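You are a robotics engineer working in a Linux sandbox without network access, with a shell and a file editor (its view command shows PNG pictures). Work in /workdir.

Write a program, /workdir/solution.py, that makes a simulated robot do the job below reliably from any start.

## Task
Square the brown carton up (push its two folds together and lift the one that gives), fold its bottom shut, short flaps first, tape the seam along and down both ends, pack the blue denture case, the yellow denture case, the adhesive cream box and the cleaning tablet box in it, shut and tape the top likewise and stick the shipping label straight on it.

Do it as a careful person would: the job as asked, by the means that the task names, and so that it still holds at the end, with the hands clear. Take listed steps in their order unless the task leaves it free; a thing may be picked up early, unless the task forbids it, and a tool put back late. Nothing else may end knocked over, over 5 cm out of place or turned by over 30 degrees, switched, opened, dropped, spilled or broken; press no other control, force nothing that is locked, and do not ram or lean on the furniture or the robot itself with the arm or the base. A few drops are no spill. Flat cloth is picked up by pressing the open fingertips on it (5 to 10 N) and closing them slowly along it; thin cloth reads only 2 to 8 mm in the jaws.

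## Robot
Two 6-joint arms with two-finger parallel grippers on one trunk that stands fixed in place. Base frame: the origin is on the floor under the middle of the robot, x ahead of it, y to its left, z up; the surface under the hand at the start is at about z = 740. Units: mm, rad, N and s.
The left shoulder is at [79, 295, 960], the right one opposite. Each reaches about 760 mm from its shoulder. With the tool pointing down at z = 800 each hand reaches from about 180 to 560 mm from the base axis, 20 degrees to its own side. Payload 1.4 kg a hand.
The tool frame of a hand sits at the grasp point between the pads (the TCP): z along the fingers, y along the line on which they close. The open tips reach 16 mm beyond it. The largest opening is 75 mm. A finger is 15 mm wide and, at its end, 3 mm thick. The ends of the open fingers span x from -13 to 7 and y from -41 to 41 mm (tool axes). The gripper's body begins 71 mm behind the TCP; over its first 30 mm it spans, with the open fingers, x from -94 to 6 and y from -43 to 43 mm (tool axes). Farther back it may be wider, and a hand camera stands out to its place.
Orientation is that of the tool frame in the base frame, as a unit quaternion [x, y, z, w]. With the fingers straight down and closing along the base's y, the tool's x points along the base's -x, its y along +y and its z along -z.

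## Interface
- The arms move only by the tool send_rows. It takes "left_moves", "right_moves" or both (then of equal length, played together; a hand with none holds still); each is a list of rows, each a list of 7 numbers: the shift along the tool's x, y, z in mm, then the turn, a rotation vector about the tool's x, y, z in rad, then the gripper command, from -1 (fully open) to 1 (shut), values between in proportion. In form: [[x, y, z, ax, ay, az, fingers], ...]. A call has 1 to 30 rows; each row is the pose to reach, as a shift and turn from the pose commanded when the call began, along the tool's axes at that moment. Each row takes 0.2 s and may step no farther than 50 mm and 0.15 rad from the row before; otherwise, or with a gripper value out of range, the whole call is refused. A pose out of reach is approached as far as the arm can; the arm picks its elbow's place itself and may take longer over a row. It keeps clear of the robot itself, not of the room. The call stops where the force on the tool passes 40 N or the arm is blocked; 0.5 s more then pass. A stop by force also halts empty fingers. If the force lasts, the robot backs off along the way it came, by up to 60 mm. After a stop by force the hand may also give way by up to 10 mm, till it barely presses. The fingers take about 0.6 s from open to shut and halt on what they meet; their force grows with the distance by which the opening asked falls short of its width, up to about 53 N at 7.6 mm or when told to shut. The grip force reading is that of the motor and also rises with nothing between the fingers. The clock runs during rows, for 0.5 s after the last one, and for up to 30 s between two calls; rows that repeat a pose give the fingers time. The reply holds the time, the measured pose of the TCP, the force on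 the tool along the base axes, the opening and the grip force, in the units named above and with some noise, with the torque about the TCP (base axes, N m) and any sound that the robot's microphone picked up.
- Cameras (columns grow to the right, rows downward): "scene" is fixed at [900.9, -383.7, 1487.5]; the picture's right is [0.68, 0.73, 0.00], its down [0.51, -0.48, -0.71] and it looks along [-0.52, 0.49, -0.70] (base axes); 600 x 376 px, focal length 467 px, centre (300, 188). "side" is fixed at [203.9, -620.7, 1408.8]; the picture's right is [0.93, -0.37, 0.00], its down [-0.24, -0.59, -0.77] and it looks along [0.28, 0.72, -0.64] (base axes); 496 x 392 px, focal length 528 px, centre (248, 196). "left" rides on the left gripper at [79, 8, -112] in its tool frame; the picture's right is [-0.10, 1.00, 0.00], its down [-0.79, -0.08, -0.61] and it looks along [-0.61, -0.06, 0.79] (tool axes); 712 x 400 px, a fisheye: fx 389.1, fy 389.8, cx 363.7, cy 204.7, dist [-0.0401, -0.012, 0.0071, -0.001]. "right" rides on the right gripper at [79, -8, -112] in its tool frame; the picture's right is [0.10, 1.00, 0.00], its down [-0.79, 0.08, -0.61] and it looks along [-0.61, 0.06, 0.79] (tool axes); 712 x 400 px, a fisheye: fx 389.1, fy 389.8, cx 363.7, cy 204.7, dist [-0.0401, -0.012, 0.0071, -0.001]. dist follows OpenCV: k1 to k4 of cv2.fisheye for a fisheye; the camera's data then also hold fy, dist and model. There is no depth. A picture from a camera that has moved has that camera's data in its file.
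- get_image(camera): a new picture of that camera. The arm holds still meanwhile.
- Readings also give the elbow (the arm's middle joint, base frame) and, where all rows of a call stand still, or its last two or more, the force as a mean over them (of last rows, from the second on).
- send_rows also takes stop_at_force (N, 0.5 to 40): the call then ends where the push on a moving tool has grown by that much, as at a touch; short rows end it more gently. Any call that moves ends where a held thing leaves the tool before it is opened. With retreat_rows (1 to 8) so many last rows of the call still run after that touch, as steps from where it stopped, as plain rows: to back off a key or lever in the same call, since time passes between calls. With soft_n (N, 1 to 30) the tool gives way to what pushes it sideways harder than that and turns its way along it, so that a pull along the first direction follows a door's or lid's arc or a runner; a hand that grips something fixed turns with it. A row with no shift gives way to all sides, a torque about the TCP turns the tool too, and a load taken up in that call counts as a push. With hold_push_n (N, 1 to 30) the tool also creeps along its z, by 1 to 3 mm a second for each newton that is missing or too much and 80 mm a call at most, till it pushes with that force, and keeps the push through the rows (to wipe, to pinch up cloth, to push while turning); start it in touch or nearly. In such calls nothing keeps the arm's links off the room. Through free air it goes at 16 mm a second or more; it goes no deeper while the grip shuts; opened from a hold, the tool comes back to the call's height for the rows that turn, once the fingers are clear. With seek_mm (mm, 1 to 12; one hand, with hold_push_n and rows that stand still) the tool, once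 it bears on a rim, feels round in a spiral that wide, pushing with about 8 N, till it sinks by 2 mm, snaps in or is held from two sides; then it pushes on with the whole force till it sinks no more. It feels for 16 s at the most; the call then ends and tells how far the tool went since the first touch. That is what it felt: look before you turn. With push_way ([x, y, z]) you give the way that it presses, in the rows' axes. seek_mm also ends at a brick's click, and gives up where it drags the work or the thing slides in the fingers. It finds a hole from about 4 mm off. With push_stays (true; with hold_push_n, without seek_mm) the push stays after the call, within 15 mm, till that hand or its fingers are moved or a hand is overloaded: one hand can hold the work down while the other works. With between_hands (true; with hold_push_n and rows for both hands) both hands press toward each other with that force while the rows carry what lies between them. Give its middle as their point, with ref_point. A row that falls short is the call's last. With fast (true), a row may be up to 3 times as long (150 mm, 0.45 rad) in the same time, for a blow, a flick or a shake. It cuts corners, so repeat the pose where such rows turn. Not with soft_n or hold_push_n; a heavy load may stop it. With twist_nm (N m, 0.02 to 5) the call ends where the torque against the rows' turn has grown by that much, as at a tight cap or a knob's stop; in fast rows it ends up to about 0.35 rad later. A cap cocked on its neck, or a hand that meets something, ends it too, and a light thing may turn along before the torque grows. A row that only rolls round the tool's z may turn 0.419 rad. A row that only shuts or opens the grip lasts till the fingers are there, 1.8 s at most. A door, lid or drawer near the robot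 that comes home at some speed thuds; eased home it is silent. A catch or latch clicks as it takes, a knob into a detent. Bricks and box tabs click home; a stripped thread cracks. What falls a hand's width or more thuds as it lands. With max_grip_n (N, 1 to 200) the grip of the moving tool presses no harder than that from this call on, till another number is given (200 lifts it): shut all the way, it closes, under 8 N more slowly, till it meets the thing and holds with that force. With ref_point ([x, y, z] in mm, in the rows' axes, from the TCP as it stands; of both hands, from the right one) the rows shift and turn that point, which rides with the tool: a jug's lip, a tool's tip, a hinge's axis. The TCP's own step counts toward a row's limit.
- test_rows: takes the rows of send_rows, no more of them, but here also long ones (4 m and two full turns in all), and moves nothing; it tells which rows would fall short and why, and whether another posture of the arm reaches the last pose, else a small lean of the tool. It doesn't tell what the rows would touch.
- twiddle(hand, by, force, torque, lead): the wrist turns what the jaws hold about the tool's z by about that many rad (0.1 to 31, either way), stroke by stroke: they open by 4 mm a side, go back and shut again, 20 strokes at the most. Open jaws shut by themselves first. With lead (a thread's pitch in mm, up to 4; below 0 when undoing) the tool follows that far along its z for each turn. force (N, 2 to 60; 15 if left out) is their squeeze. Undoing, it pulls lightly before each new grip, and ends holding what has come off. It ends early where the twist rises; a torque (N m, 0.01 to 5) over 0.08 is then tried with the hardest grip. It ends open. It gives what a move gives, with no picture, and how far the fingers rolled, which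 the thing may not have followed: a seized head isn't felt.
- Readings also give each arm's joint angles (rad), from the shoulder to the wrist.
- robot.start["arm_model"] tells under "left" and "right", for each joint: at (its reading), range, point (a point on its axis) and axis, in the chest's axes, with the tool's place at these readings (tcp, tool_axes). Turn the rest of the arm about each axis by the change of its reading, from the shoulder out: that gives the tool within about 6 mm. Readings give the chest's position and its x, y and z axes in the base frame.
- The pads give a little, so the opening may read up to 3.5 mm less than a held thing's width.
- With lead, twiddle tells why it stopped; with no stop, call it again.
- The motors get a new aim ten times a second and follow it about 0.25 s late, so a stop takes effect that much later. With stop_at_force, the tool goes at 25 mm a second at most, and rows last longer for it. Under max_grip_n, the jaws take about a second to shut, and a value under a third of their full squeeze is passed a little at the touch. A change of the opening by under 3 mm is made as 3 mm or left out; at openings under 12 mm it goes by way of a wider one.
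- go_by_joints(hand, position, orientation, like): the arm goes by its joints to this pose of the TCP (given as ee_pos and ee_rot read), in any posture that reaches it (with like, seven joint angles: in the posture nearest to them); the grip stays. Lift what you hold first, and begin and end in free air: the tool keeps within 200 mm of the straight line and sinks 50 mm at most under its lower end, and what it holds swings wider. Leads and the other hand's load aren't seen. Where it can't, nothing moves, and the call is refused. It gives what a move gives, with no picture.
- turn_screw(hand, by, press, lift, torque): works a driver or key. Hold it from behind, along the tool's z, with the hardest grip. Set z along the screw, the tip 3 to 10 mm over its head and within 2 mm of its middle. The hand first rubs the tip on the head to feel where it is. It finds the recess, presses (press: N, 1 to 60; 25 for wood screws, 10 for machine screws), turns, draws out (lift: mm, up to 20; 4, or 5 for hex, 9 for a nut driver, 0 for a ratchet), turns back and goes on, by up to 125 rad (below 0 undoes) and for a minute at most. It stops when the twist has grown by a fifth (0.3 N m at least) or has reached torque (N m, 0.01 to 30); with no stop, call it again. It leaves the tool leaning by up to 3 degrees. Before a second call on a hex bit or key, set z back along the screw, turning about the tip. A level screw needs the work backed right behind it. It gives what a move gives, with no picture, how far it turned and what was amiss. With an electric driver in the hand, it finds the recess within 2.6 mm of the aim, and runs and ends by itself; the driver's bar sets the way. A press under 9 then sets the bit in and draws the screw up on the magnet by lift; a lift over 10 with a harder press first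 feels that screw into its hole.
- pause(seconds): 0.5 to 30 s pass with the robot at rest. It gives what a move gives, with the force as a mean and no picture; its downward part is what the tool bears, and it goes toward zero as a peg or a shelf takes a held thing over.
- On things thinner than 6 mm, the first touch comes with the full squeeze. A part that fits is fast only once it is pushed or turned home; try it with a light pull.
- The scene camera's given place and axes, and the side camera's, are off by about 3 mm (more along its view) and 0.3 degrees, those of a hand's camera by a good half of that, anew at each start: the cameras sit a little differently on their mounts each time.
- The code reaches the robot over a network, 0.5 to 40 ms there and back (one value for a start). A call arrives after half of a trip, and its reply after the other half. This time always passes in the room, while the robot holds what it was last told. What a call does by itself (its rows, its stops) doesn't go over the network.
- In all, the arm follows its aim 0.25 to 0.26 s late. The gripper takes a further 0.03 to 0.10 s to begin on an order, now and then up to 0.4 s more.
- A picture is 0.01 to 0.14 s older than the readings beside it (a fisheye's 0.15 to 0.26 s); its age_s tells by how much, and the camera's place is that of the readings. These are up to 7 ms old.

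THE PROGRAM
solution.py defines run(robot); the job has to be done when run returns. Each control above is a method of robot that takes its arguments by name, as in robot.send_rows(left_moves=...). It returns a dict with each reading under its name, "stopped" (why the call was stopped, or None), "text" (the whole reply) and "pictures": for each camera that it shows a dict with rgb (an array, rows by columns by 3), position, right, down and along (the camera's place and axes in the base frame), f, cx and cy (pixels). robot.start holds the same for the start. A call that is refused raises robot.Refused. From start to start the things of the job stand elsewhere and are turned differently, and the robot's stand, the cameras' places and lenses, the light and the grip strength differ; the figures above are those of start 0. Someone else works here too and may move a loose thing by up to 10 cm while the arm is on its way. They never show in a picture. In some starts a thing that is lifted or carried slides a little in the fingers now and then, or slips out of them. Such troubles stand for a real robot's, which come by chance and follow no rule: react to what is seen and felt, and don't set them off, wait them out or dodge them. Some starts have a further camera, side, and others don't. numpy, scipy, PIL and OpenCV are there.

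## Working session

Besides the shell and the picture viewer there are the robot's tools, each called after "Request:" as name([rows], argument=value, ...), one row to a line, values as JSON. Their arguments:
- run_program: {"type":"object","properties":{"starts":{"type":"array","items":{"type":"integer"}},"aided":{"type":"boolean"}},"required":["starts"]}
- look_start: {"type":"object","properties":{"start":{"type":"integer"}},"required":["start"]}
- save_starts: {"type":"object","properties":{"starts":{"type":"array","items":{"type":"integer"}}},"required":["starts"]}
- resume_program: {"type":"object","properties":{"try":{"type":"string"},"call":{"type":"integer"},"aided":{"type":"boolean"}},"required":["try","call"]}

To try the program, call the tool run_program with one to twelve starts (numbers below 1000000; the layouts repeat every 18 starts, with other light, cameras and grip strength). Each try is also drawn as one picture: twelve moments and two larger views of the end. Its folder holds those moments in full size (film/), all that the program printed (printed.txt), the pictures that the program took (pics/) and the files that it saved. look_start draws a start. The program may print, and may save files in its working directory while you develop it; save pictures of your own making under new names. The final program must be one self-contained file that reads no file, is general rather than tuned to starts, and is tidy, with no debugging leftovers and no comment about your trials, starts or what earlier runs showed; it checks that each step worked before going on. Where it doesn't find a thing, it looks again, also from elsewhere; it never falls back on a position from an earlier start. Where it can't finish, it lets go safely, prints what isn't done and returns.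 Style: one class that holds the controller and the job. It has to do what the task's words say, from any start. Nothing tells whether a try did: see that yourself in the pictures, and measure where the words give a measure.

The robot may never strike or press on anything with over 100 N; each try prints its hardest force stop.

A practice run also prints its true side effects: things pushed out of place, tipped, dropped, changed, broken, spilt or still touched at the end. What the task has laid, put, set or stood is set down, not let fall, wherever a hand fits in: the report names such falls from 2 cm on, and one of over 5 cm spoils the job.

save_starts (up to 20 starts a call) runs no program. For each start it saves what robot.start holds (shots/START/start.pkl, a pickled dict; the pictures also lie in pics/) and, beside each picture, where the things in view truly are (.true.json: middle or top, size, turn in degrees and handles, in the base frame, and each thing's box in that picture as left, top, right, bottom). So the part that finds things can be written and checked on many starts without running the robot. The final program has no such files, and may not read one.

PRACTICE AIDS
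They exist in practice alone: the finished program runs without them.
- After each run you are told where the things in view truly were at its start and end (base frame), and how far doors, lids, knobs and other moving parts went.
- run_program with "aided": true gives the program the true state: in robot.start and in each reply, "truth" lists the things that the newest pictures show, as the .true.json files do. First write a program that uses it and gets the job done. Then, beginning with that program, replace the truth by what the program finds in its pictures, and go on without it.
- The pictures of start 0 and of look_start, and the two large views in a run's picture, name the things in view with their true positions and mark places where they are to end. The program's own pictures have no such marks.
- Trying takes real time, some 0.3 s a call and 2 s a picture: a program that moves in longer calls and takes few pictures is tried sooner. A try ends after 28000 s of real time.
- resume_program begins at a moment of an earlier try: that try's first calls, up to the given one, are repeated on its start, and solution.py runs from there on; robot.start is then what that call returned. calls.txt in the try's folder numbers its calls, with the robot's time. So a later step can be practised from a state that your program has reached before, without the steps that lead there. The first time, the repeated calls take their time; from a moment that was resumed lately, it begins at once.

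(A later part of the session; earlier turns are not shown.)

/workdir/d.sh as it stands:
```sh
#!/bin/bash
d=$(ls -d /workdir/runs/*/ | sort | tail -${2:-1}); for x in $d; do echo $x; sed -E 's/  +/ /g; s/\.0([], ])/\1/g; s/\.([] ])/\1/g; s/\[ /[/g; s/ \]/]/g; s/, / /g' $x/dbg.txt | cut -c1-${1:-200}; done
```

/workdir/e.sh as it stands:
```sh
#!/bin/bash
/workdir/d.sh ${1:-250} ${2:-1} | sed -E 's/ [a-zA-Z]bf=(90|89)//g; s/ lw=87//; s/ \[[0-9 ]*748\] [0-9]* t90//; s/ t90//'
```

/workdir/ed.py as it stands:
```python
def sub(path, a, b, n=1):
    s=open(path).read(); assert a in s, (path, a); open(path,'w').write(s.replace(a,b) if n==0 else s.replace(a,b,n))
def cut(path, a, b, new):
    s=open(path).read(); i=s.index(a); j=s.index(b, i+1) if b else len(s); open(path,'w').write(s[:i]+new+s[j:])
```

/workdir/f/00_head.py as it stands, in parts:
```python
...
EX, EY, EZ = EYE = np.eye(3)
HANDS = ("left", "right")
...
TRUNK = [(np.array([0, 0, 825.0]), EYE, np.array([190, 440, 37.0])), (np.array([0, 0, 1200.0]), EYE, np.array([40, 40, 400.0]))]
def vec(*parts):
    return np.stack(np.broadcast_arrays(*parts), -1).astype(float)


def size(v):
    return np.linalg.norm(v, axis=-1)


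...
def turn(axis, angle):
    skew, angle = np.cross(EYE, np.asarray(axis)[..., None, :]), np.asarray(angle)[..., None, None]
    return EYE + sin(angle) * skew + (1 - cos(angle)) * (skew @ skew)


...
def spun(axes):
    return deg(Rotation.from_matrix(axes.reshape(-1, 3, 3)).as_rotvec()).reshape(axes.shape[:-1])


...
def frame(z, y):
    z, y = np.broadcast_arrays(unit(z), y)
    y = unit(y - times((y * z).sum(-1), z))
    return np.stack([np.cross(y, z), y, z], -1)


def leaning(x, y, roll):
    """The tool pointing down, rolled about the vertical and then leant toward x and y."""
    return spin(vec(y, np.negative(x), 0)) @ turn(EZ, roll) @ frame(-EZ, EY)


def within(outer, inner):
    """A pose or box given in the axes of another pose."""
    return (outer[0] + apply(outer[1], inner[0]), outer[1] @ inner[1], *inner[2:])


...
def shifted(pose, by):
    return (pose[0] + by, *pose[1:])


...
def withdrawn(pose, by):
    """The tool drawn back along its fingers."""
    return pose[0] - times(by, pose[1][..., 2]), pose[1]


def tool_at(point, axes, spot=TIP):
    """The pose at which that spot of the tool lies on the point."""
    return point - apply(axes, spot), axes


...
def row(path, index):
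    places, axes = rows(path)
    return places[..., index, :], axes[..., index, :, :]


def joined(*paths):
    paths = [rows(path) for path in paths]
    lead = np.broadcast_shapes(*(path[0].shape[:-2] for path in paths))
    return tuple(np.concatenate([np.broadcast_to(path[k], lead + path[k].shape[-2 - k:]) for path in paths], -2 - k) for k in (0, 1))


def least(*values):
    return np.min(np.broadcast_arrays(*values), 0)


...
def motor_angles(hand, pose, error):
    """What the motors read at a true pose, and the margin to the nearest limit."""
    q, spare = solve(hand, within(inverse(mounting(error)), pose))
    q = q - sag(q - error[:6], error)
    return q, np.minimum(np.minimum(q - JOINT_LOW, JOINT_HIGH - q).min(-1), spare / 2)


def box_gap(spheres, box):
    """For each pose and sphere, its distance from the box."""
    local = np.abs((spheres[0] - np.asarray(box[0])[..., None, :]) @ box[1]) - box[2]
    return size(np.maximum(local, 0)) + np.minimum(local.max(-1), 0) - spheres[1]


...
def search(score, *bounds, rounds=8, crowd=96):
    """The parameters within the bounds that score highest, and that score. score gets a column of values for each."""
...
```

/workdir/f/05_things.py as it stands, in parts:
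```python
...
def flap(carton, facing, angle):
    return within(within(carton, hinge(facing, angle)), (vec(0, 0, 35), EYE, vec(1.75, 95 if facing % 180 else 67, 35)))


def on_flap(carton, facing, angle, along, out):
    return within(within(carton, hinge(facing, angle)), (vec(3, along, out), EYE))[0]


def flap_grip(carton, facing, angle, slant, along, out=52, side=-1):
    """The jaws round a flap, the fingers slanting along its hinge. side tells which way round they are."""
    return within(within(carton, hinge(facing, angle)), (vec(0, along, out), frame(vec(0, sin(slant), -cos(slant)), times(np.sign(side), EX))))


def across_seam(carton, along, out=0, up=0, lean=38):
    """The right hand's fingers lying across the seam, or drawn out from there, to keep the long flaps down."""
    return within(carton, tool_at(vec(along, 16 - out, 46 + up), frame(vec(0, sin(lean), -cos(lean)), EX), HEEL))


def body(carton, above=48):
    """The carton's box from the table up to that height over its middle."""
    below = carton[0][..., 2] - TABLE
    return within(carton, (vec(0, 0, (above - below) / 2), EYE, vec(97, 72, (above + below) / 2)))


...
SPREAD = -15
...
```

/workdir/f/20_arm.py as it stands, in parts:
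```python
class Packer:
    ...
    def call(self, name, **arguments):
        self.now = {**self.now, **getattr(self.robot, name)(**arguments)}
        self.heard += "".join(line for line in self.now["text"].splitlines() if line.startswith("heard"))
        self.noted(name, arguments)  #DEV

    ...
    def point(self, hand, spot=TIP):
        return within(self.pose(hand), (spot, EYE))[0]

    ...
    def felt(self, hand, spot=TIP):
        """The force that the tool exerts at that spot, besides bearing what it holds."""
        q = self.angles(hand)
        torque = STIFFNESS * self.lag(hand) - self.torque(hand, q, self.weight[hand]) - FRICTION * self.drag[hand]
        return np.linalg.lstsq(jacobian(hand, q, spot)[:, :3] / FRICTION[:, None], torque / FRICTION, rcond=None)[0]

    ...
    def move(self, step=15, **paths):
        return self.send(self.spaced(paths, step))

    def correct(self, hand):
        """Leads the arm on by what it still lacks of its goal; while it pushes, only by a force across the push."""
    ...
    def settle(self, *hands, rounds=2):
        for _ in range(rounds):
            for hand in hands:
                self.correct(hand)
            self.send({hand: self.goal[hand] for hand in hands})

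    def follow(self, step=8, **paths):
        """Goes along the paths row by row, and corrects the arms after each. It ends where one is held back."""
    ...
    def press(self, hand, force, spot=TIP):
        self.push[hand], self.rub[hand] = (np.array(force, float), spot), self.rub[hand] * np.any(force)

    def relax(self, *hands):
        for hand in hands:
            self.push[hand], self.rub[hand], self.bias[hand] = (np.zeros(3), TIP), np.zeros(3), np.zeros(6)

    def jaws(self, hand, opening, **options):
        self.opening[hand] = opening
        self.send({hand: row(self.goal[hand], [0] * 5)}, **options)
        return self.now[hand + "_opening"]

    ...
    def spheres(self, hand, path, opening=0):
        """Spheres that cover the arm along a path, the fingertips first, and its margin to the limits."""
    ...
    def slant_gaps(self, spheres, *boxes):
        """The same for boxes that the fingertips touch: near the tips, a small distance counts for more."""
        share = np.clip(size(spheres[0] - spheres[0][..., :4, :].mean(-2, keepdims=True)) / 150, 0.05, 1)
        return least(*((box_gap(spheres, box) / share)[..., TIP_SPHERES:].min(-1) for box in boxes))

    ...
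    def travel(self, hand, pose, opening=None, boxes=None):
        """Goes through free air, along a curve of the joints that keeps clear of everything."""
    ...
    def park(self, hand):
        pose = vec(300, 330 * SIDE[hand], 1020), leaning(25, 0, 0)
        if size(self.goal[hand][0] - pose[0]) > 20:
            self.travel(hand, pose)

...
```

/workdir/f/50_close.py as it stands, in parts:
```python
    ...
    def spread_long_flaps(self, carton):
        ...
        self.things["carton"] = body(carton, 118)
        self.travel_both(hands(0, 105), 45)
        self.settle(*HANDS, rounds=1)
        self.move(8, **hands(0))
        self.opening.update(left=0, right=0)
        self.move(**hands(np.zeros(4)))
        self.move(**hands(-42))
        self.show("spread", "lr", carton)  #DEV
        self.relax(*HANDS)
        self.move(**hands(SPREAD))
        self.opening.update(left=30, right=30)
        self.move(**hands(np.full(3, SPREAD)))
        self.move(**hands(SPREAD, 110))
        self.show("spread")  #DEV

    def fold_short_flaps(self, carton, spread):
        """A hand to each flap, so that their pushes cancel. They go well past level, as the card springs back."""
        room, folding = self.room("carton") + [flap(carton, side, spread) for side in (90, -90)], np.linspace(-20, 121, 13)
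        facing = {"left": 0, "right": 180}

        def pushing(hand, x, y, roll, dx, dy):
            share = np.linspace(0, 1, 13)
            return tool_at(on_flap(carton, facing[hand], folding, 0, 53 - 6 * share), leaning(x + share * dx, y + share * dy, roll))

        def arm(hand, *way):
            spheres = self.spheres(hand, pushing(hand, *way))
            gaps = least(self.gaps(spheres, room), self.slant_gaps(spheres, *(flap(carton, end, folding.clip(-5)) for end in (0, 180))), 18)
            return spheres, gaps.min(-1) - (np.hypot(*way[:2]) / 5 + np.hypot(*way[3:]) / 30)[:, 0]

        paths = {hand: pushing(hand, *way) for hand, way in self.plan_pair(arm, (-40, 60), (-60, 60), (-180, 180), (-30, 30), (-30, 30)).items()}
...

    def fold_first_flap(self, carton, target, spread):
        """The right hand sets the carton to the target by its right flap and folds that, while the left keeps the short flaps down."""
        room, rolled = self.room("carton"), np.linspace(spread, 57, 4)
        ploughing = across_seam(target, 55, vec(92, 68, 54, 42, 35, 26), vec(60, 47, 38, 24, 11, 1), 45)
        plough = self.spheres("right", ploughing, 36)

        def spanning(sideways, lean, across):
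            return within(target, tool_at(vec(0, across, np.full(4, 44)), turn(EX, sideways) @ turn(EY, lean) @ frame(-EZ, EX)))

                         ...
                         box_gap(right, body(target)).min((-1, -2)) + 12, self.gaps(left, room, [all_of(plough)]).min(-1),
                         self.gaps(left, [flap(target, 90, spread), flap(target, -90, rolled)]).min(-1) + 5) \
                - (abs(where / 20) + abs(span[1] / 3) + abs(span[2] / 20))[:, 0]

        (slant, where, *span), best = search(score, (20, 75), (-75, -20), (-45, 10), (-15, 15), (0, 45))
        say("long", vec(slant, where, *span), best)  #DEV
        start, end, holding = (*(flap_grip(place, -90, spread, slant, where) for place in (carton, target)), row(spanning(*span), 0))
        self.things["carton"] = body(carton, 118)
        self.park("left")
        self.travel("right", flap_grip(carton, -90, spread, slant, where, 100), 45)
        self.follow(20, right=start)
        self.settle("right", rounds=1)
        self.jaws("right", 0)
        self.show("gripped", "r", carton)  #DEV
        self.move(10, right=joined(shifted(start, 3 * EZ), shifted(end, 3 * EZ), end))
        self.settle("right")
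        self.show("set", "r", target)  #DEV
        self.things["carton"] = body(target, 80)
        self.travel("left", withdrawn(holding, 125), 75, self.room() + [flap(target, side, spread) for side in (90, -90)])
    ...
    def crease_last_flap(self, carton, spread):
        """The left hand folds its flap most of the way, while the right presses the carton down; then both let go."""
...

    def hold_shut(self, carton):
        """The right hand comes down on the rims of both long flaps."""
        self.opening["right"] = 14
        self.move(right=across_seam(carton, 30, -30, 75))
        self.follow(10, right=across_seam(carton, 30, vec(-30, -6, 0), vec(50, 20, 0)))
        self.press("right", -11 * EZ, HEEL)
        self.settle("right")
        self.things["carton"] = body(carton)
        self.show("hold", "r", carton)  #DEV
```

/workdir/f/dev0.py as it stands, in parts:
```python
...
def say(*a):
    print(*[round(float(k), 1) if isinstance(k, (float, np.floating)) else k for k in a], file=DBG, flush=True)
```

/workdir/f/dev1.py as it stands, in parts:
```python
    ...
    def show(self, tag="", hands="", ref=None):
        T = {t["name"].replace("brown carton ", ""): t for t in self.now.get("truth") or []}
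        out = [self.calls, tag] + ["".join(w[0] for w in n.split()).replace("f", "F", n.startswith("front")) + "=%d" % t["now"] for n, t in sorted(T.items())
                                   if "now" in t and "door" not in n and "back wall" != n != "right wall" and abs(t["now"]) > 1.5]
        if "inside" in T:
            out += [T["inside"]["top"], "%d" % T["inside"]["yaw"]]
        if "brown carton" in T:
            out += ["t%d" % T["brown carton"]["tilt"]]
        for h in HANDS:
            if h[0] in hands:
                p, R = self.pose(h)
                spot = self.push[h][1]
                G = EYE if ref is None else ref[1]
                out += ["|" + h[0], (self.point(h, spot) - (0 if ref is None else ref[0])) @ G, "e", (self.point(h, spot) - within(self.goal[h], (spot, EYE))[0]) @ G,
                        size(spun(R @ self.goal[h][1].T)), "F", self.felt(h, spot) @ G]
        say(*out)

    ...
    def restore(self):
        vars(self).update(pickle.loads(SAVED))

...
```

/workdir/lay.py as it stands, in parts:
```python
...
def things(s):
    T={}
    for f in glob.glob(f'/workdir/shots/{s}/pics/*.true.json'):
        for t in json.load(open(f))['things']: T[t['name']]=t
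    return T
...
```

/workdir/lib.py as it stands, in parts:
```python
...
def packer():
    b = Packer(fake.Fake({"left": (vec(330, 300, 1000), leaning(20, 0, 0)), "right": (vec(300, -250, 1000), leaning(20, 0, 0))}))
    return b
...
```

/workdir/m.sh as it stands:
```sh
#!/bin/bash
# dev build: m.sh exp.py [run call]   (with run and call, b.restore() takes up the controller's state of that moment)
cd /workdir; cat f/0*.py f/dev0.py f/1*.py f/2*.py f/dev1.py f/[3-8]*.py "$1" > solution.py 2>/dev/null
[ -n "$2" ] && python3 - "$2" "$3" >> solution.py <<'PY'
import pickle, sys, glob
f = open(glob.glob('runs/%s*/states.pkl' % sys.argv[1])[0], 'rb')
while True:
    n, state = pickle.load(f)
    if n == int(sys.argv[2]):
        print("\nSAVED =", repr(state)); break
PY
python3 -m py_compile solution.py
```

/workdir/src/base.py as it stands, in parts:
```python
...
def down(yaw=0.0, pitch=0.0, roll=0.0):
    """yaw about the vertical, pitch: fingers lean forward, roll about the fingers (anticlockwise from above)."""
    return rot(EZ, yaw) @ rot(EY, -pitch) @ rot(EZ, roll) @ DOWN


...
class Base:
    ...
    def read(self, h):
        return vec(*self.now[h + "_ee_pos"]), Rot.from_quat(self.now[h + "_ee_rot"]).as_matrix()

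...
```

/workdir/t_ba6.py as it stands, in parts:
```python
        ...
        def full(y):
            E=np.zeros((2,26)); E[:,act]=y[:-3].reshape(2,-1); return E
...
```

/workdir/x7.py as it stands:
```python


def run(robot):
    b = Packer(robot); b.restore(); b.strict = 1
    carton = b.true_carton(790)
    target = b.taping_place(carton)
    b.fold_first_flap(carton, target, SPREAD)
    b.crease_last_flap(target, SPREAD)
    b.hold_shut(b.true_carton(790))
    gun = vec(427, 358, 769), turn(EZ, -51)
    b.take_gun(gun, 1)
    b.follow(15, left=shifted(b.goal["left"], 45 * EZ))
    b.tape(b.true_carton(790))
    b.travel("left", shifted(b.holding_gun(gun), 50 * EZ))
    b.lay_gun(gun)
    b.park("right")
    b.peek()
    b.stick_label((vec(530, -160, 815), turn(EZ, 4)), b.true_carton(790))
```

View /workdir/v/a.png

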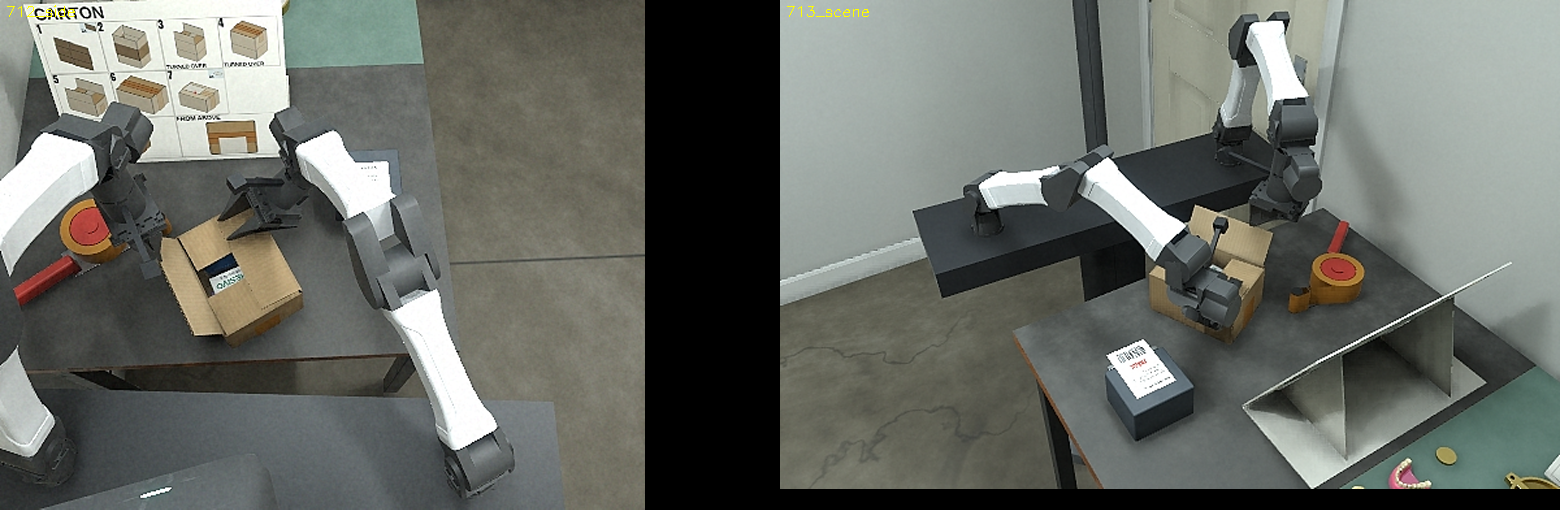

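```bash
cd /workdir && cp f/50_close.py src/close_old.py && python3 - <<'EOF'
from ed import *
s = open('f/50_close.py').read()
a, b = s.index('    def fold_first_flap'), s.index('    def hold_shut')
s = s[:a] + '''    def fold_long_flaps(self, carton, target, spread):
        """The right hand sets the carton to the target by its right flap and rolls that over the short flaps, which the left keeps down.
        Then the left hand folds the other flap."""
        room, rolled, folding = self.room("carton"), np.linspace(spread, 55, 4), np.linspace(spread - 25, 90, 12)
        yielding = np.interp(folding, (20, 45), (55, 42))

        def spanning(sideways, lean, across):
            return within(target, tool_at(vec(0, across, np.full(4, 42)), turn(EX, sideways) @ turn(EY, lean) @ frame(-EZ, EX)))

        def pushing(along, x, y, roll, dx, dy):
            share = np.linspace(0, 1, 12)
            return tool_at(on_flap(target, 90, folding, along, 50), leaning(x + share * dx, y + share * dy, roll))

        def first(slant, where, *span):
            free = joined(flap_grip(carton, -90, spread, slant, where, vec(100, 52)), flap_grip(target, -90, 42, slant, where, vec(52, 115)))
            right, left = self.spheres("right", flap_grip(target, -90, rolled, slant, where), 4), self.spheres("left", spanning(*span), 75)
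            return least(self.gaps(self.spheres("right", free, 45), room).min(-1), self.gaps(right, room, [left]).min(-1), 20,
                         box_gap(right, body(target)).min((-1, -2)) + 12, self.gaps(left, room).min(-1),
                         self.gaps(left, [flap(target, 90, spread), flap(target, -90, rolled)]).min(-1) + 5) \\
                - (abs(where / 20) + abs(span[1] / 3) + abs(span[2] / 20))[:, 0]

        def second(*way):
            left, right = self.spheres("left", pushing(*way)), self.spheres("right", rolling(np.r_[yielding[:-1], 72]), 4)
            gaps = least(self.gaps(left, room, [right]), self.slant_gaps(left, flap(target, 90, folding.clip(spread - 5))), 18)
            return gaps.min(-1) - (abs(way[0]) / 10 + np.hypot(*way[1:3]) / 6 + np.hypot(*way[4:]) / 30)[:, 0]

        def rolling(angle, out=52, place=target):
            return flap_grip(place, -90, angle, slant, where, out)

        (slant, where, *span), best = search(first, (20, 75), (-75, -20), (-45, 10), (-15, 15), (0, 45))
        say("long", vec(slant, where, *span), best)  #DEV
        way, best = search(second, (-70, 0), (-40, 60), (-60, 60), (-180, 180), (-30, 30), (-30, 30))
        say("second", way, best)  #DEV
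        holding, path = row(spanning(*span), 0), pushing(*way)
        self.things["carton"] = body(carton, 118)
        self.park("left")
        self.travel("right", rolling(spread, 100, carton), 45)
        self.follow(20, right=rolling(spread, 52, carton))
        self.jaws("right", 0)
        self.show("gripped", "r", carton)  #DEV
        self.move(10, right=joined(shifted(self.goal["right"], 3 * EZ), shifted(rolling(spread), 3 * EZ), rolling(spread)))
        self.settle("right")
        self.show("set", "r", target)  #DEV
        self.things["carton"] = body(target, 80)
        self.travel("left", withdrawn(holding, 125), 75, self.room() + [flap(target, side, spread) for side in (90, -90)])
        self.follow(25, left=withdrawn(holding, 25))
        self.follow(10, left=holding)
        self.settle("left", rounds=1)
        self.show("shorts", "l", target)  #DEV
        self.follow(16, left=holding, right=rolling(rolled[1:]))
        self.show("roll", "lr", target)  #DEV
        self.relax("left")
        self.move(left=withdrawn(holding, 125))
        self.things["carton"] = body(target, 120)
        self.travel("left", shifted(row(path, 0), 20 * target[1][:, 1]), 0, self.room() + [flap(target, 90, spread)])
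        self.settle(*HANDS, rounds=1)
        self.show("outside", "lr", target)  #DEV
        for k, angle in enumerate(folding):
            self.press("left", -np.clip((angle - spread) / 4, 0, 5) * flap(target, 90, angle)[1][:, 0])
            self.follow(20, left=row(path, k), right=rolling(yielding[k]))
            self.show("push %d" % angle, "lr", target)  #DEV
        self.follow(20, left=self.goal["left"], right=rolling(72))
        self.call("pause", seconds=4)
        self.show("both", "lr", target)  #DEV
        self.relax("right")
        self.move(right=rolling(42))
        self.jaws("right", 25)
        self.move(right=rolling(vec(42, 25), 115))
        self.relax("left")
        self.move(left=joined(row(path, [10, 8, 6]), shifted(row(path, 6), 70 * EZ)))
        self.show("creased", "", target)  #DEV

''' + s[b:]
open('f/50_close.py', 'w').write(s)
sub('f/50_close.py', '''        self.opening["right"] = 14
        self.move(right=across_seam(carton, 30, -30, 75))
        self.follow(10, right=across_seam(carton, 30, vec(-30, -6, 0), vec(50, 20, 0)))''', '''        self.park("left")
        self.travel("right", across_seam(carton, 30, -18, 90), 14)
        self.follow(12, right=across_seam(carton, 30, vec(-18, -4, 0), vec(50, 20, 0)))''')
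sub('x7.py', '''    b.fold_first_flap(carton, target, SPREAD)
    b.crease_last_flap(target, SPREAD)
''', '''    b.fold_long_flaps(carton, target, SPREAD)
''')
sub('f/dev1.py', '''        if "brown carton" in T:
            out += ["t%d" % T["brown carton"]["tilt"]]
''', '''        elif ref is not None:
            out += [((vec(*T[n]["centre"]) - ref[0]) @ ref[1]).round() for n in ("back wall", "brown carton") if n in T][:1]
        if "brown carton" in T:
            out += ["t%d" % T["brown carton"]["tilt"]]
''')
sub('f/dev1.py', '''(self.point(h, spot) - (0 if ref is None else ref[0])) @ G, "e", (self.point(h, spot) - within(self.goal[h], (spot, EYE))[0]) @ G,
                        size(spun(R @ self.goal[h][1].T)), "F", self.felt(h, spot) @ G]''', '''((self.point(h, spot) - (0 if ref is None else ref[0])) @ G).round() + 0, "e", ((self.point(h, spot) - within(self.goal[h], (spot, EYE))[0]) @ G).round() + 0,
                        round(size(spun(R @ self.goal[h][1].T))), "F", (self.felt(h, spot) @ G).round() + 0]''')
EOF
./m.sh x7.py 072 591; time python3 fake.py 341 47 39 790 2>&1 | grep -v -E "BLOCKED|tape|push| label" | tail -32 | cut -c1-170
```

```text
station [ -6.9 -63.1  27.4] [391.5  46.6 790. ] 1.0
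long [ 75.  -58.3 -19.    7.7  41. ] 9.6
second [  0.   18.  -40.2  80.5  -5.5  11.7] 10.2
gun width 20.0
travel left -33 [-8. 63. 28. 32. 43. 27. 19.]
label [26.5 35.  -0.   0.1] 14.7
rub [-7.   0.  -0.4] 22.7
9 s
real	0m9.520s
user	0m8.392s
sys	0m1.236s
```

Request:
resume_program(try="072_start5", call=591, aided=true)

```text
start 5: the program crashed; ended at 809 s after 53 calls; force stops 0; side effects: pk carton back top is still touched; pk carton front top is still touched; picture: runs/075_start5/film.png
truly, at the start (base frame, mm): blue denture case middle [568.0, 219.0, 758.0], turned -82.0 degrees; brown carton inside top [348.0, 178.0, 813.0], turned -86.0 degrees; yellow denture case middle [569.0, 84.0, 758.0], turned 11.0 degrees; adhesive cream box middle [366.0, -171.0, 752.0], turned 144.0 degrees; cleaning tablet box middle [573.0, -31.0, 757.0], turned -102.0 degrees; shipping label middle [530.0, -160.0, 815.0], turned -86.0 degrees; brown carton left bottom flap middle [308.0, 200.0, 748.0], turned to 0.0 degrees (shut 90.0, open 0.0); brown carton left wall middle [388.0, 206.0, 748.0], turned to 2.0 degrees (shut 90.0, open 0.0); brown carton front bottom flap middle [306.0, 175.0, 742.0], turned to 0.0 degrees (shut 90.0, open 0.0); brown carton left top flap middle [468.0, 211.0, 748.0], turned to 0.0 degrees (shut 90.0, open 0.0); brown carton front top flap middle [474.0, 187.0, 742.0], turned to 0.0 degrees (shut 90.0, open 0.0); brown carton back bottom flap middle [316.0, 35.0, 751.0], turned to 0.0 degrees (shut 90.0, open 0.0); brown carton back wall middle [400.0, 41.0, 751.0], turned to 178.0 degrees (shut 90.0, open 0.0); red tape gun middle [418.0, 395.0, 769.0], turned 9.0 degrees; brown carton right bottom flap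 middle [322.0, 10.0, 744.0], turned to -0.0 degrees (shut 90.0, open 0.0); brown carton right wall middle [402.0, 16.0, 744.0], turned to 2.0 degrees (shut 90.0, open 0.0)
truly, at the end (base frame, mm): brown carton middle [332.0, 147.0, 790.0], turned 35.0 degrees; yellow denture case middle [374.0, 56.0, 765.0], turned 43.0 degrees; adhesive cream box middle [364.0, 89.0, 794.0], turned 123.0 degrees; cleaning tablet box middle [322.0, 100.0, 764.0], turned -138.0 degrees; shipping label middle [530.0, -160.0, 815.0], turned -86.0 degrees; brown carton back top flap middle [402.0, 54.0, 862.0], turned to 48.0 degrees (shut 90.0, open 0.0); brown carton left top flap middle [324.0, 56.0, 835.0], turned to 88.6 degrees (shut 90.0, open 0.0); brown carton front top flap middle [349.0, 122.0, 855.0], turned to 60.9 degrees (shut 90.0, open 0.0); brown carton right top flap middle [425.0, 124.0, 835.0], turned to 88.0 degrees (shut 90.0, open 0.0); brown carton back wall middle [417.0, 32.0, 790.0], turned to 91.8 degrees (shut 90.0, open 0.0); brown carton left wall middle [295.0, 34.0, 790.0], turned to 88.2 degrees (shut 90.0, open 0.0); brown carton right wall middle [454.0, 145.0, 790.0], turned to 88.2 degrees (shut 90.0, open 0.0); brown carton left bottom flap middle [324.0, 56.0, 745.0], turned to 89.7 degrees (shut 90.0, open 0.0); red tape gun middle [427.0, 358.0, 769.0], turned -51.0 degrees; label feeder middle [556.0, -158.0, 777.0], turned -86.0 degrees; carton leaflet middle [718.0, 204.0, 873.0], turned -86.0 degrees
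truly, parts that move: brown carton left bottom flap turns from 90 (shut) to 0 (open) degrees: 0 at the start, 0 to 89.8 on the way, 89.7 at the end; brown carton left wall turns from 90 (shut) to 0 (open) degrees: 2 at the start, 2 to 88.2 on the way, 88.2 at the end; brown carton front bottom flap turns from 90 (shut) to 0 (open) degrees: 0 at the start, 0 to 90.1 on the way, 90 at the end; brown carton left top flap turns from 90 (shut) to 0 (open) degrees: 0 at the start, 0 to 93.4 on the way, 88.6 at the end; brown carton front top flap turns from 90 (shut) to 0 (open) degrees: 0 at the start, -15.3 to 88.4 on the way, 60.9 at the end; brown carton back bottom flap turns from 90 (shut) to 0 (open) degrees: 0 at the start, 0 to 90.1 on the way, 90 at the end; brown carton back wall turns from 90 (shut) to 0 (open) degrees: 178 at the start, 91.8 to 178 on the way, 91.8 at the end; brown carton right bottom flap turns from 90 (shut) to 0 (open) degrees: -0 at the start, -0 to 89.8 on the way, 89.7 at the end
Traceback (most recent call last):
  File "solution.py", line 1115, in run
    b.fold_long_flaps(carton, target, SPREAD)
    ~~~~~~~~~~~~~~~~~^^^^^^^^^^^^^^^^^^^^^^^^
  File "solution.py", line 787, in fold_long_flaps
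    self.follow(20, left=self.goal["left"], right=rolling(72))
    ~~~~~~~~~~~^^^^^^^^^^^^^^^^^^^^^^^^^^^^^^^^^^^^^^^^^^^^^^^
  File "solution.py", line 472, in follow
    if getattr(self, "strict", 0) and "truth" in self.now and type(self.robot).__name__ != "Fake": self.show("", "lr"); self.peek(); raise SystemError("blocked")  #DEV
                                                                                                                                     ^^^^^^^^^^^^^^^^^^^^^^^^^^^^
SystemError: blocked
```

```bash
cd /workdir && ./e.sh | sed -E "s/'size.*'tilt'//; s/'foot_top_z'://"
```

```text
/workdir/runs/075_start5/
station [-6.9 -63.1 27.4] [391.5 46.6 790] 1.0
long [74.9 -58.2 -18.6 9.1 40.2] 10.2
second [-0.4 15.5 -40.6 36.4 -1.8 13.9] 10.3
599 gripped btf=-14 Ftf=-15 ltf=72 rtf=74 [4 -71 0] |r [-43 -84 94] e [0 -2 0] 0 F [0 0 0]
602 set btf=-15 Ftf=-15 ltf=72 rtf=74 |r [-43 -82 94] e [0 0 -1] 0 F [0 -1 0]
612 shorts btf=-15 Ftf=-15 ltf=93 rtf=105 |l [1 40 39] e [1 0 -3] 0 F [-2 -1 0]
624 roll btf=54 Ftf=-15 ltf=92 rtf=103 |l [0 38 41] e [0 -2 -1] 1 F [0 2 2] |r [-42 -29 75] e [1 2 0] 0 F [-2 -4 1]
627 outside btf=54 Ftf=-15 ltf=85 rtf=88 [392 41 749] 26 t89 |l [0 125 85] e [-1 0 0] 0 F [0 -1 -1] |r [-44 -35 77] e [-1 -4 2] 2 F [1 -2 -1]
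629 push -40 btf=54 Ftf=-15 ltf=85 rtf=88 [392 41 749] 26 t89 |l [2 104 86] e [1 -1 2] 0 F [0 0 0] |r [-43 -35 77] e [0 -4 2] 2 F [2 -2 -1]
630 push -28 btf=54 Ftf=-15 ltf=85 rtf=88 [392 41 749] 26 t89 |l [0 97 90] e [0 0 -1] 0 F [0 0 0] |r [-43 -35 77] e [0 -5 1] 1 F [2 -1 -2]
631 push -16 btf=54 Ftf=-15 ltf=85 rtf=88 [392 41 749] 26 t89 |l [-1 87 96] e [-1 0 1] 0 F [0 -1 -1] |r [-43 -36 76] e [0 -5 1] 1 F [2 0 -3]
632 push -4 btf=55 Ftf=-4 ltf=85 rtf=88 |l [1 74 100] e [0 -3 2] 1 F [0 -2 1] |r [-43 -37 75] e [0 -6 -1] 1 F [1 0 -3]
633 push 7 btf=55 Ftf=-1 ltf=85 rtf=88 |l [2 65 100] e [1 -1 2] 1 F [0 -5 -1] |r [-44 -40 75] e [-1 -10 -1] 2 F [1 2 -3]
634 push 19 btf=55 Ftf=-1 ltf=85 rtf=88 |l [2 64 92] e [1 7 -4] 2 F [-1 -7 -2] |r [-44 -41 75] e [-1 -11 0] 2 F [0 4 -3]
635 push 30 btf=50 Ftf=3 ltf=85 rtf=88 |l [-2 55 85] e [-2 8 -7] 2 F [-1 -5 -1] |r [-48 -49 79] e [-6 -15 -1] 3 F [-1 5 -2]
636 push 42 btf=45 Ftf=17 ltf=85 rtf=88 |l [0 45 84] e [0 7 -3] 1 F [-1 -7 -4] |r [-48 -50 83] e [-5 -13 0] 4 F [2 7 -3]
637 push 54 btf=44 Ftf=28 ltf=86 lw=88 rtf=87 |l [0 40 79] e [-1 9 -1] 1 F [-1 -8 -6] |r [-48 -50 83] e [-5 -12 -1] 4 F [5 8 -4]
638 push 66 btf=44 Ftf=46 ltf=87 lw=88 rtf=87 |l [-1 31 73] e [-1 6 2] 1 F [-1 -7 -6] |r [-48 -50 83] e [-5 -12 -1] 4 F [8 9 -5]
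639 push 78 btf=43 Ftf=63 ltf=88 lw=88 rtf=87 |l [0 25 64] e [-1 3 3] 1 F [-1 -6 -6] |r [-47 -50 84] e [-4 -12 0] 3 F [9 10 -5]
640 push 90 btf=43 Ftf=79 ltf=89 lw=88 rtf=88 |l [0 23 55] e [0 3 4] 0 F [-1 -6 -7] |r [-46 -50 83] e [-3 -12 0] 3 F [9 12 -4]
BLOCKED 642 2.4 37.3
642 btf=48 Ftf=60 ltf=88 lw=88 rtf=88 |l [384 62 841] e [1 -2 0] 1 F [0 -2 -2] |r [358 36 870] e [-10 38 5] 10 F [-1 5 -1]
```

```bash
cd /workdir && python3 - <<'EOF'
from ed import *
cut('f/50_close.py', '''        self.relax("left")
        self.move(left=withdrawn(holding, 125))
        self.things["carton"] = body(target, 120)''', '''        self.show("creased"''', '''        self.relax(*HANDS)
        self.move(left=withdrawn(holding, 125))
        self.move(right=rolling(74))
        self.things["carton"] = body(target, 120)
        self.travel("left", shifted(row(path, 0), 20 * target[1][:, 1]), 0, self.room() + [flap(target, 90, spread)])
        self.settle("left", rounds=1)
        self.show("outside", "lr", target)  #DEV
        for k, angle in enumerate(folding):
            force = np.clip((angle - spread) / 4, 0, 5) * flap(target, 90, angle)[1][:, 0]
            self.press("left", -force)
            self.press("right", force * (1, 1, 0))
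            self.move(20, left=row(path, k), right=rolling(yielding[k]))
            self.correct("left")
            self.show("push %d" % angle, "lr", target)  #DEV
        self.relax("right")
        self.jaws("right", 25)
        self.move(right=rolling(vec(42, 25), 115))
        self.show("both", "lr", target)  #DEV
        self.relax("left")
        self.move(left=joined(row(path, [10, 8, 6]), shifted(row(path, 6), 70 * EZ)))
''')
sub('f/50_close.py', 'np.interp(folding, (20, 45), (55, 42))', 'np.interp(folding, (20, 60), (74, 42))')
sub('f/50_close.py', 'rolling(np.r_[yielding[:-1], 72])', 'rolling(yielding)')
sub('f/50_close.py', 'flap_grip(target, -90, 42, slant, where, vec(52, 115)))', 'flap_grip(target, -90, vec(74, 42), slant, where, vec(52, 115)))')
EOF
grep -n "creased" f/50_close.py; cat ed.py
./m.sh x7.py 072 591; time python3 fake.py 341 47 39 790 2>&1 | grep -v -E "BLOCKED|tape|push| label" | tail -32 | cut -c1-170
```

```text
135:        self.show("creased", "", target)  #DEV
def sub(path, a, b, n=1):
    s=open(path).read(); assert a in s, (path, a); open(path,'w').write(s.replace(a,b) if n==0 else s.replace(a,b,n))
def cut(path, a, b, new):
    s=open(path).read(); i=s.index(a); j=s.index(b, i+1) if b else len(s); open(path,'w').write(s[:i]+new+s[j:])
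station [ -6.9 -63.1  27.4] [391.5  46.6 790. ] 1.0
long [ 54.2 -59.4 -38.7   3.1  22. ] -7.9
second [  -1.6    9.8  -42.9 -104.4  -27.   -10.7] 9.5
gun width 20.0
travel left -33 [-8. 63. 28. 32. 43. 27. 19.]
label [26.5 35.  -0.   0.1] 14.7
rub [-7.   0.  -0.4] 22.7
8 s
real	0m8.705s
user	0m7.643s
sys	0m1.235s
```

```bash
cd /workdir && cat > t_x.py <<'EOF'
from lib import *
b = packer(); b.restore(); room = b.room("carton")
for x, y, psi in (391, 47, 27), (410, 47, 27), (410, 47, 35), (390, 47, 40), (410, 20, 35), (360, 47, 45):
    t = vec(x, y, 790), turn(EZ, psi); out = []
    for roll in 55, 65, 74:
        def sc(slant, where, o):
            return b.gaps(b.spheres("right", flap_grip(t, -90, vec(-15, 20, 45, roll), slant, where, o), 4), room).min(-1)
        w, s = search(sc, (20, 80), (-78, -40), (45, 52))
        sp = b.spheres("right", flap_grip(t, -90, roll, *w), 4)
        out += [w.round(), round(s)]
    print(x, y, psi, *out, motor_angles("right", flap_grip(t, -90, roll, *w), b.error["right"])[0].round(), box_gap(sp, TRUNK[0]).min().round(), box_gap(sp, TRUNK[0]).argmin())
EOF
python3 t_x.py
```

```text
391 47 27 [ 24. -40.  50.] 40 [ 58. -40.  48.] 22 [ 44. -40.  45.] 10 [ 69.  48.  97.  17. 168.  -5.] 10.0 47
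410 47 27 [ 25. -40.  47.] 51 [ 52. -40.  46.] 36 [ 33. -40.  45.] 25 [ 65.  62.  67.  62. 166.  22.] 25.0 47
410 47 35 [ 20. -40.  52.] 61 [ 44. -40.  45.] 45 [ 22. -41.  48.] 30 [ 64.  67.  57.  74. 164.  27.] 30.0 47
390 47 40 [ 58. -40.  50.] 53 [ 44. -40.  45.] 36 [ 31. -40.  45.] 20 [ 67.  47.  97.  15. 165. -10.] 20.0 47
410 20 35 [ 20. -40.  52.] 61 [ 44. -40.  45.] 45 [ 20. -40.  48.] 31 [ 62.  63.  65.  71. 164.  28.] 31.0 47
360 47 45 [ 61. -40.  52.] 41 [ 50. -40.  48.] 23 [ 36. -40.  45.] 4 [ 71.  40. 118. -20. 163. -31.] 4.0 47
```

```bash
cd /workdir && python3 - <<'EOF'
from ed import *
sub('f/50_close.py', 'np.interp(folding, (20, 60), (74, 42))', 'np.interp(folding, (25, 50), (56, 44))')
sub('f/50_close.py', 'vec(74, 42), slant, where, vec(52, 115)))', '44, slant, where, vec(52, 115)))')
sub('f/50_close.py', '        self.move(right=rolling(74))\n', '')
sub('f/50_close.py', 'np.linspace(spread, 55, 4)', 'np.linspace(spread, 56, 4)')
sub('f/50_close.py', '''        self.relax(*HANDS)
        self.move(left=withdrawn(holding, 125))''', '''        self.relax("left")
        self.move(left=withdrawn(holding, 125))''')
sub('f/50_close.py', 'rolling(vec(42, 25), 115)', 'rolling(vec(40, 25), 115)')
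sub('f/50_close.py', '''across_seam(carton, 30, -18, 90), 14)
        self.follow(12, right=across_seam(carton, 30, vec(-18, -4, 0), vec(50, 20, 0)))''', '''across_seam(carton, 30, 18, 100, 62), 14)
        for k in range(4):
            self.follow(12, right=row(across_seam(carton, 30, vec(18, -8, -6, 0), vec(78, 50, 22, 0), vec(62, 55, 46, 38)), k))
            self.show("down", "r", carton)  #DEV''')
EOF
./m.sh x7.py 072 591; time python3 fake.py 341 47 39 790 2>&1 | grep -v -E "BLOCKED|tape|push| label" | tail -32 | cut -c1-170; cat > t_x.py <<'EOF'
from lib import *
b = packer(); b.restore(); room = b.room("carton")
for z in 790, 859:
    t = vec(391, 47, z), turn(EZ, 27)
    p = across_seam(t, 30, vec(18, -8, -6, 0), vec(78, 50, 22, 0), vec(62, 55, 46, 38))
    print(b.gaps(b.spheres("right", p, 14), room), motor_angles("right", p, b.error["right"])[0].round())
EOF
python3 t_x.py
```

```text
station [ -6.9 -63.1  27.4] [391.5  46.6 790. ] 1.0
long [ 75.  -55.8 -22.8  11.1  32.3] 10.5
second [  0.   19.1 -36.   36.   -5.9  -0.4] 10.9
gun width 20.0
travel left -33 [-8. 63. 28. 32. 43. 27. 19.]
label [26.5 35.  -0.   0.1] 14.7
rub [-7.   0.  -0.4] 22.7
7 s
[57.  57.9 54.5 52.5] [[25. 55. 65. 62. 28. 85.]
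 [29. 53. 70. 52. 35. 93.]
 [31. 53. 70. 51. 44. 94.]
 [32. 53. 70. 51. 52. 95.]]
[28.  48.5 49.6 49.1] [[25. 52. 55. 75. 28. 85.]
 [29. 49. 61. 64. 35. 93.]
 [31. 49. 62. 63. 44. 94.]
 [32. 49. 62. 63. 52. 95.]]
real	0m7.446s
user	0m6.616s
sys	0m1.026s
```

Request:
resume_program(try="072_start5", call=591, aided=true)

```text
start 5: the program crashed; ended at 830 s after 67 calls; force stops 0; side effects: pk carton front top is still touched; pk carton back top is still touched; picture: runs/076_start5/film.png
truly, at the start (base frame, mm): blue denture case middle [568.0, 219.0, 758.0], turned -82.0 degrees; brown carton inside top [348.0, 178.0, 813.0], turned -86.0 degrees; yellow denture case middle [569.0, 84.0, 758.0], turned 11.0 degrees; adhesive cream box middle [366.0, -171.0, 752.0], turned 144.0 degrees; cleaning tablet box middle [573.0, -31.0, 757.0], turned -102.0 degrees; shipping label middle [530.0, -160.0, 815.0], turned -86.0 degrees; brown carton left bottom flap middle [308.0, 200.0, 748.0], turned to 0.0 degrees (shut 90.0, open 0.0); brown carton left wall middle [388.0, 206.0, 748.0], turned to 2.0 degrees (shut 90.0, open 0.0); brown carton front bottom flap middle [306.0, 175.0, 742.0], turned to 0.0 degrees (shut 90.0, open 0.0); brown carton left top flap middle [468.0, 211.0, 748.0], turned to 0.0 degrees (shut 90.0, open 0.0); brown carton front top flap middle [474.0, 187.0, 742.0], turned to 0.0 degrees (shut 90.0, open 0.0); brown carton back bottom flap middle [316.0, 35.0, 751.0], turned to 0.0 degrees (shut 90.0, open 0.0); brown carton back wall middle [400.0, 41.0, 751.0], turned to 178.0 degrees (shut 90.0, open 0.0); red tape gun middle [418.0, 395.0, 769.0], turned 9.0 degrees; brown carton right bottom flap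 middle [322.0, 10.0, 744.0], turned to -0.0 degrees (shut 90.0, open 0.0); brown carton right wall middle [402.0, 16.0, 744.0], turned to 2.0 degrees (shut 90.0, open 0.0)
truly, at the end (base frame, mm): brown carton middle [378.0, 99.0, 790.0], turned 24.0 degrees; blue denture case middle [451.0, 72.0, 765.0], turned 111.0 degrees; yellow denture case middle [402.0, -2.0, 765.0], turned 31.0 degrees; adhesive cream box middle [400.0, 32.0, 794.0], turned 110.0 degrees; cleaning tablet box middle [360.0, 52.0, 764.0], turned -150.0 degrees; shipping label middle [530.0, -160.0, 815.0], turned -86.0 degrees; brown carton front top flap middle [388.0, 77.0, 863.0], turned to 44.5 degrees (shut 90.0, open 0.0); brown carton right top flap middle [465.0, 59.0, 835.0], turned to 88.0 degrees (shut 90.0, open 0.0); brown carton back top flap middle [429.0, -5.0, 861.0], turned to 49.3 degrees (shut 90.0, open 0.0); brown carton left top flap middle [353.0, 11.0, 836.0], turned to 87.8 degrees (shut 90.0, open 0.0); brown carton right wall middle [498.0, 74.0, 790.0], turned to 88.3 degrees (shut 90.0, open 0.0); brown carton back wall middle [440.0, -30.0, 790.0], turned to 91.7 degrees (shut 90.0, open 0.0); brown carton front bottom flap middle [393.0, 67.0, 742.0], turned to 90.0 degrees (shut 90.0, open 0.0); brown carton left wall middle [321.0, -5.0, 790.0], turned to 88.3 degrees (shut 90.0, open 0.0); brown carton left bottom flap middle [353.0, 11.0, 745.0], turned to 89.7 degrees (shut 90.0, open 0.0); label feeder middle [556.0, -158.0, 777.0], turned -86.0 degrees
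truly, parts that move: brown carton left bottom flap turns from 90 (shut) to 0 (open) degrees: 0 at the start, 0 to 89.8 on the way, 89.7 at the end; brown carton left wall turns from 90 (shut) to 0 (open) degrees: 2 at the start, 2 to 88.3 on the way, 88.3 at the end; brown carton front bottom flap turns from 90 (shut) to 0 (open) degrees: 0 at the start, 0 to 90.1 on the way, 90 at the end; brown carton left top flap turns from 90 (shut) to 0 (open) degrees: 0 at the start, 0 to 89.2 on the way, 87.8 at the end; brown carton front top flap turns from 90 (shut) to 0 (open) degrees: 0 at the start, -15.3 to 78.6 on the way, 44.5 at the end; brown carton back bottom flap turns from 90 (shut) to 0 (open) degrees: 0 at the start, 0 to 90.1 on the way, 90 at the end; brown carton back wall turns from 90 (shut) to 0 (open) degrees: 178 at the start, 91.7 to 178 on the way, 91.7 at the end; brown carton right bottom flap turns from 90 (shut) to 0 (open) degrees: -0 at the start, -0 to 89.8 on the way, 89.7 at the end
Traceback (most recent call last):
  File "solution.py", line 1118, in run
    b.hold_shut(b.true_carton(790))
    ~~~~~~~~~~~^^^^^^^^^^^^^^^^^^^^
  File "solution.py", line 803, in hold_shut
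    self.follow(12, right=row(across_seam(carton, 30, vec(18, -8, -6, 0), vec(78, 50, 22, 0), vec(62, 55, 46, 38)), k))
    ~~~~~~~~~~~^^^^^^^^^^^^^^^^^^^^^^^^^^^^^^^^^^^^^^^^^^^^^^^^^^^^^^^^^^^^^^^^^^^^^^^^^^^^^^^^^^^^^^^^^^^^^^^^^^^^^^^^
  File "solution.py", line 472, in follow
    if getattr(self, "strict", 0) and "truth" in self.now and type(self.robot).__name__ != "Fake": self.show("", "lr"); self.peek(); raise SystemError("blocked")  #DEV
                                                                                                                                     ^^^^^^^^^^^^^^^^^^^^^^^^^^^^
SystemError: blocked
```

```bash
cd /workdir && ./e.sh | sed -E "s/'size.*'tilt'//; s/'foot_top_z'://"
```

```text
/workdir/runs/076_start5/
station [-6.9 -63.1 27.4] [391.5 46.6 790] 1.0
long [75 -57.6 -18.7 9.8 39.6] 10.4
second [0 30.7 -26.9 -0.9 -4.9 -2.9] 11.0
599 gripped btf=-14 Ftf=-15 ltf=72 rtf=74 [3 -72 0] |r [-42 -85 94] e [0 -2 0] 0 F [1 0 -1]
602 set btf=-15 Ftf=-15 ltf=72 rtf=74 |r [-42 -80 94] e [0 3 -1] 1 F [1 -1 -1]
612 shorts btf=-15 Ftf=-15 ltf=88 rtf=108 |l [7 43 38] e [7 3 -4] 2 F [-5 -2 0]
624 roll btf=55 Ftf=-15 ltf=85 rtf=104 |l [5 36 42] e [5 -3 0] 1 F [-11 -2 3] |r [-43 -33 74] e [-1 -2 -1] 1 F [8 -2 -3]
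627 outside btf=55 Ftf=-15 ltf=85 rtf=94 |l [1 125 85] e [1 0 0] 1 F [1 -4 -5] |r [-37 -32 75] e [5 -2 0] 1 F [4 -1 -2]
628 push -40 btf=55 Ftf=-15 ltf=85 rtf=94 |l [-1 106 81] e [-1 2 -4] 0 F [0 0 0] |r [-36 -32 74] e [6 -1 0] 1 F [3 0 -1]
629 push -28 btf=55 Ftf=-15 ltf=85 rtf=94 |l [1 96 90] e [1 0 -1] 0 F [0 0 0] |r [-36 -32 74] e [6 -1 0] 1 F [3 0 -1]
630 push -16 btf=55 Ftf=-11 ltf=85 rtf=93 |l [1 91 92] e [1 4 -3] 1 F [-1 -1 0] |r [-36 -32 74] e [6 -1 0] 1 F [3 0 -1]
631 push -4 btf=55 Ftf=-5 ltf=85 rtf=93 [395 49 749] 28 |l [3 82 94] e [3 5 -3] 1 F [-1 -5 -1] |r [-34 -32 75] e [8 -2 0] 1 F [3 2 -1]
632 push 7 btf=55 Ftf=-4 ltf=85 rtf=93 [400 43 750] 27 |l [5 74 95] e [5 7 -3] 2 F [-2 -8 -2] |r [-34 -38 76] e [8 -8 1] 2 F [2 5 -2]
633 push 19 btf=55 Ftf=-4 ltf=85 rtf=93 [405 36 750] 25 |l [7 64 94] e [7 8 -2] 2 F [-3 -9 -2] |r [-35 -45 76] e [8 -15 1] 4 F [1 7 -2]
634 push 30 btf=53 ltf=85 rtf=93 [406 32 749] 24 |l [3 55 89] e [3 8 -3] 2 F [-4 -7 -1] |r [-35 -49 78] e [7 -18 1] 4 F [0 7 -1]
635 push 42 btf=48 Ftf=20 ltf=85 lw=88 rtf=88 |l [-4 41 85] e [-4 3 -2] 1 F [-3 -5 1] |r [-36 -53 80] e [6 -18 0] 4 F [1 6 -1]
636 push 54 btf=45 Ftf=28 ltf=86 lw=88 rtf=87 |l [-4 34 82] e [-4 3 2] 1 F [-3 -6 -2] |r [-35 -56 82] e [7 -19 -1] 5 F [1 6 -1]
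637 push 66 btf=45 Ftf=45 ltf=87 lw=88 rtf=87 |l [-4 25 76] e [-4 -1 5] 0 F [-2 -6 -4] |r [-35 -56 82] e [7 -20 -1] 4 F [1 5 -1]
638 push 78 btf=45 Ftf=62 ltf=88 lw=88 rtf=87 |l [-5 18 68] e [-5 -3 7] 1 F [-1 -5 -6] |r [-36 -57 82] e [7 -20 -1] 4 F [0 4 0]
639 push 90 btf=45 Ftf=78 ltf=89 lw=88 rtf=88 |l [-5 15 59] e [-5 -5 8] 2 F [0 -3 -7] |r [-36 -57 82] e [7 -20 -1] 4 F [0 3 0]
641 both btf=30 Ftf=78 ltf=89 lw=88 rtf=88 |l [-5 15 59] e [-5 -5 8] 2 F [0 -3 -6] |r [-41 -22 148] e [1 1 -1] 0 F [0 0 0]
642 creased btf=30 Ftf=43 ltf=87 lw=88 rtf=86
649 down btf=30 Ftf=43 ltf=87 lw=88 rtf=86 |r [29 1 127] e [-1 0 -1] 0 F [-1 0 1]
653 down btf=51 Ftf=42 ltf=87 lw=88 rtf=88 |r [31 25 103] e [1 -2 3] 0 F [0 2 -2]
BLOCKED 656 26.8
656 btf=49 Ftf=44 ltf=87 lw=88 rtf=88 |l [307 329 1003] e [0 -1 -2] 0 F [0 0 0] |r [427 70 889] e [0 4 27] 4 F [0 5 -10]
```

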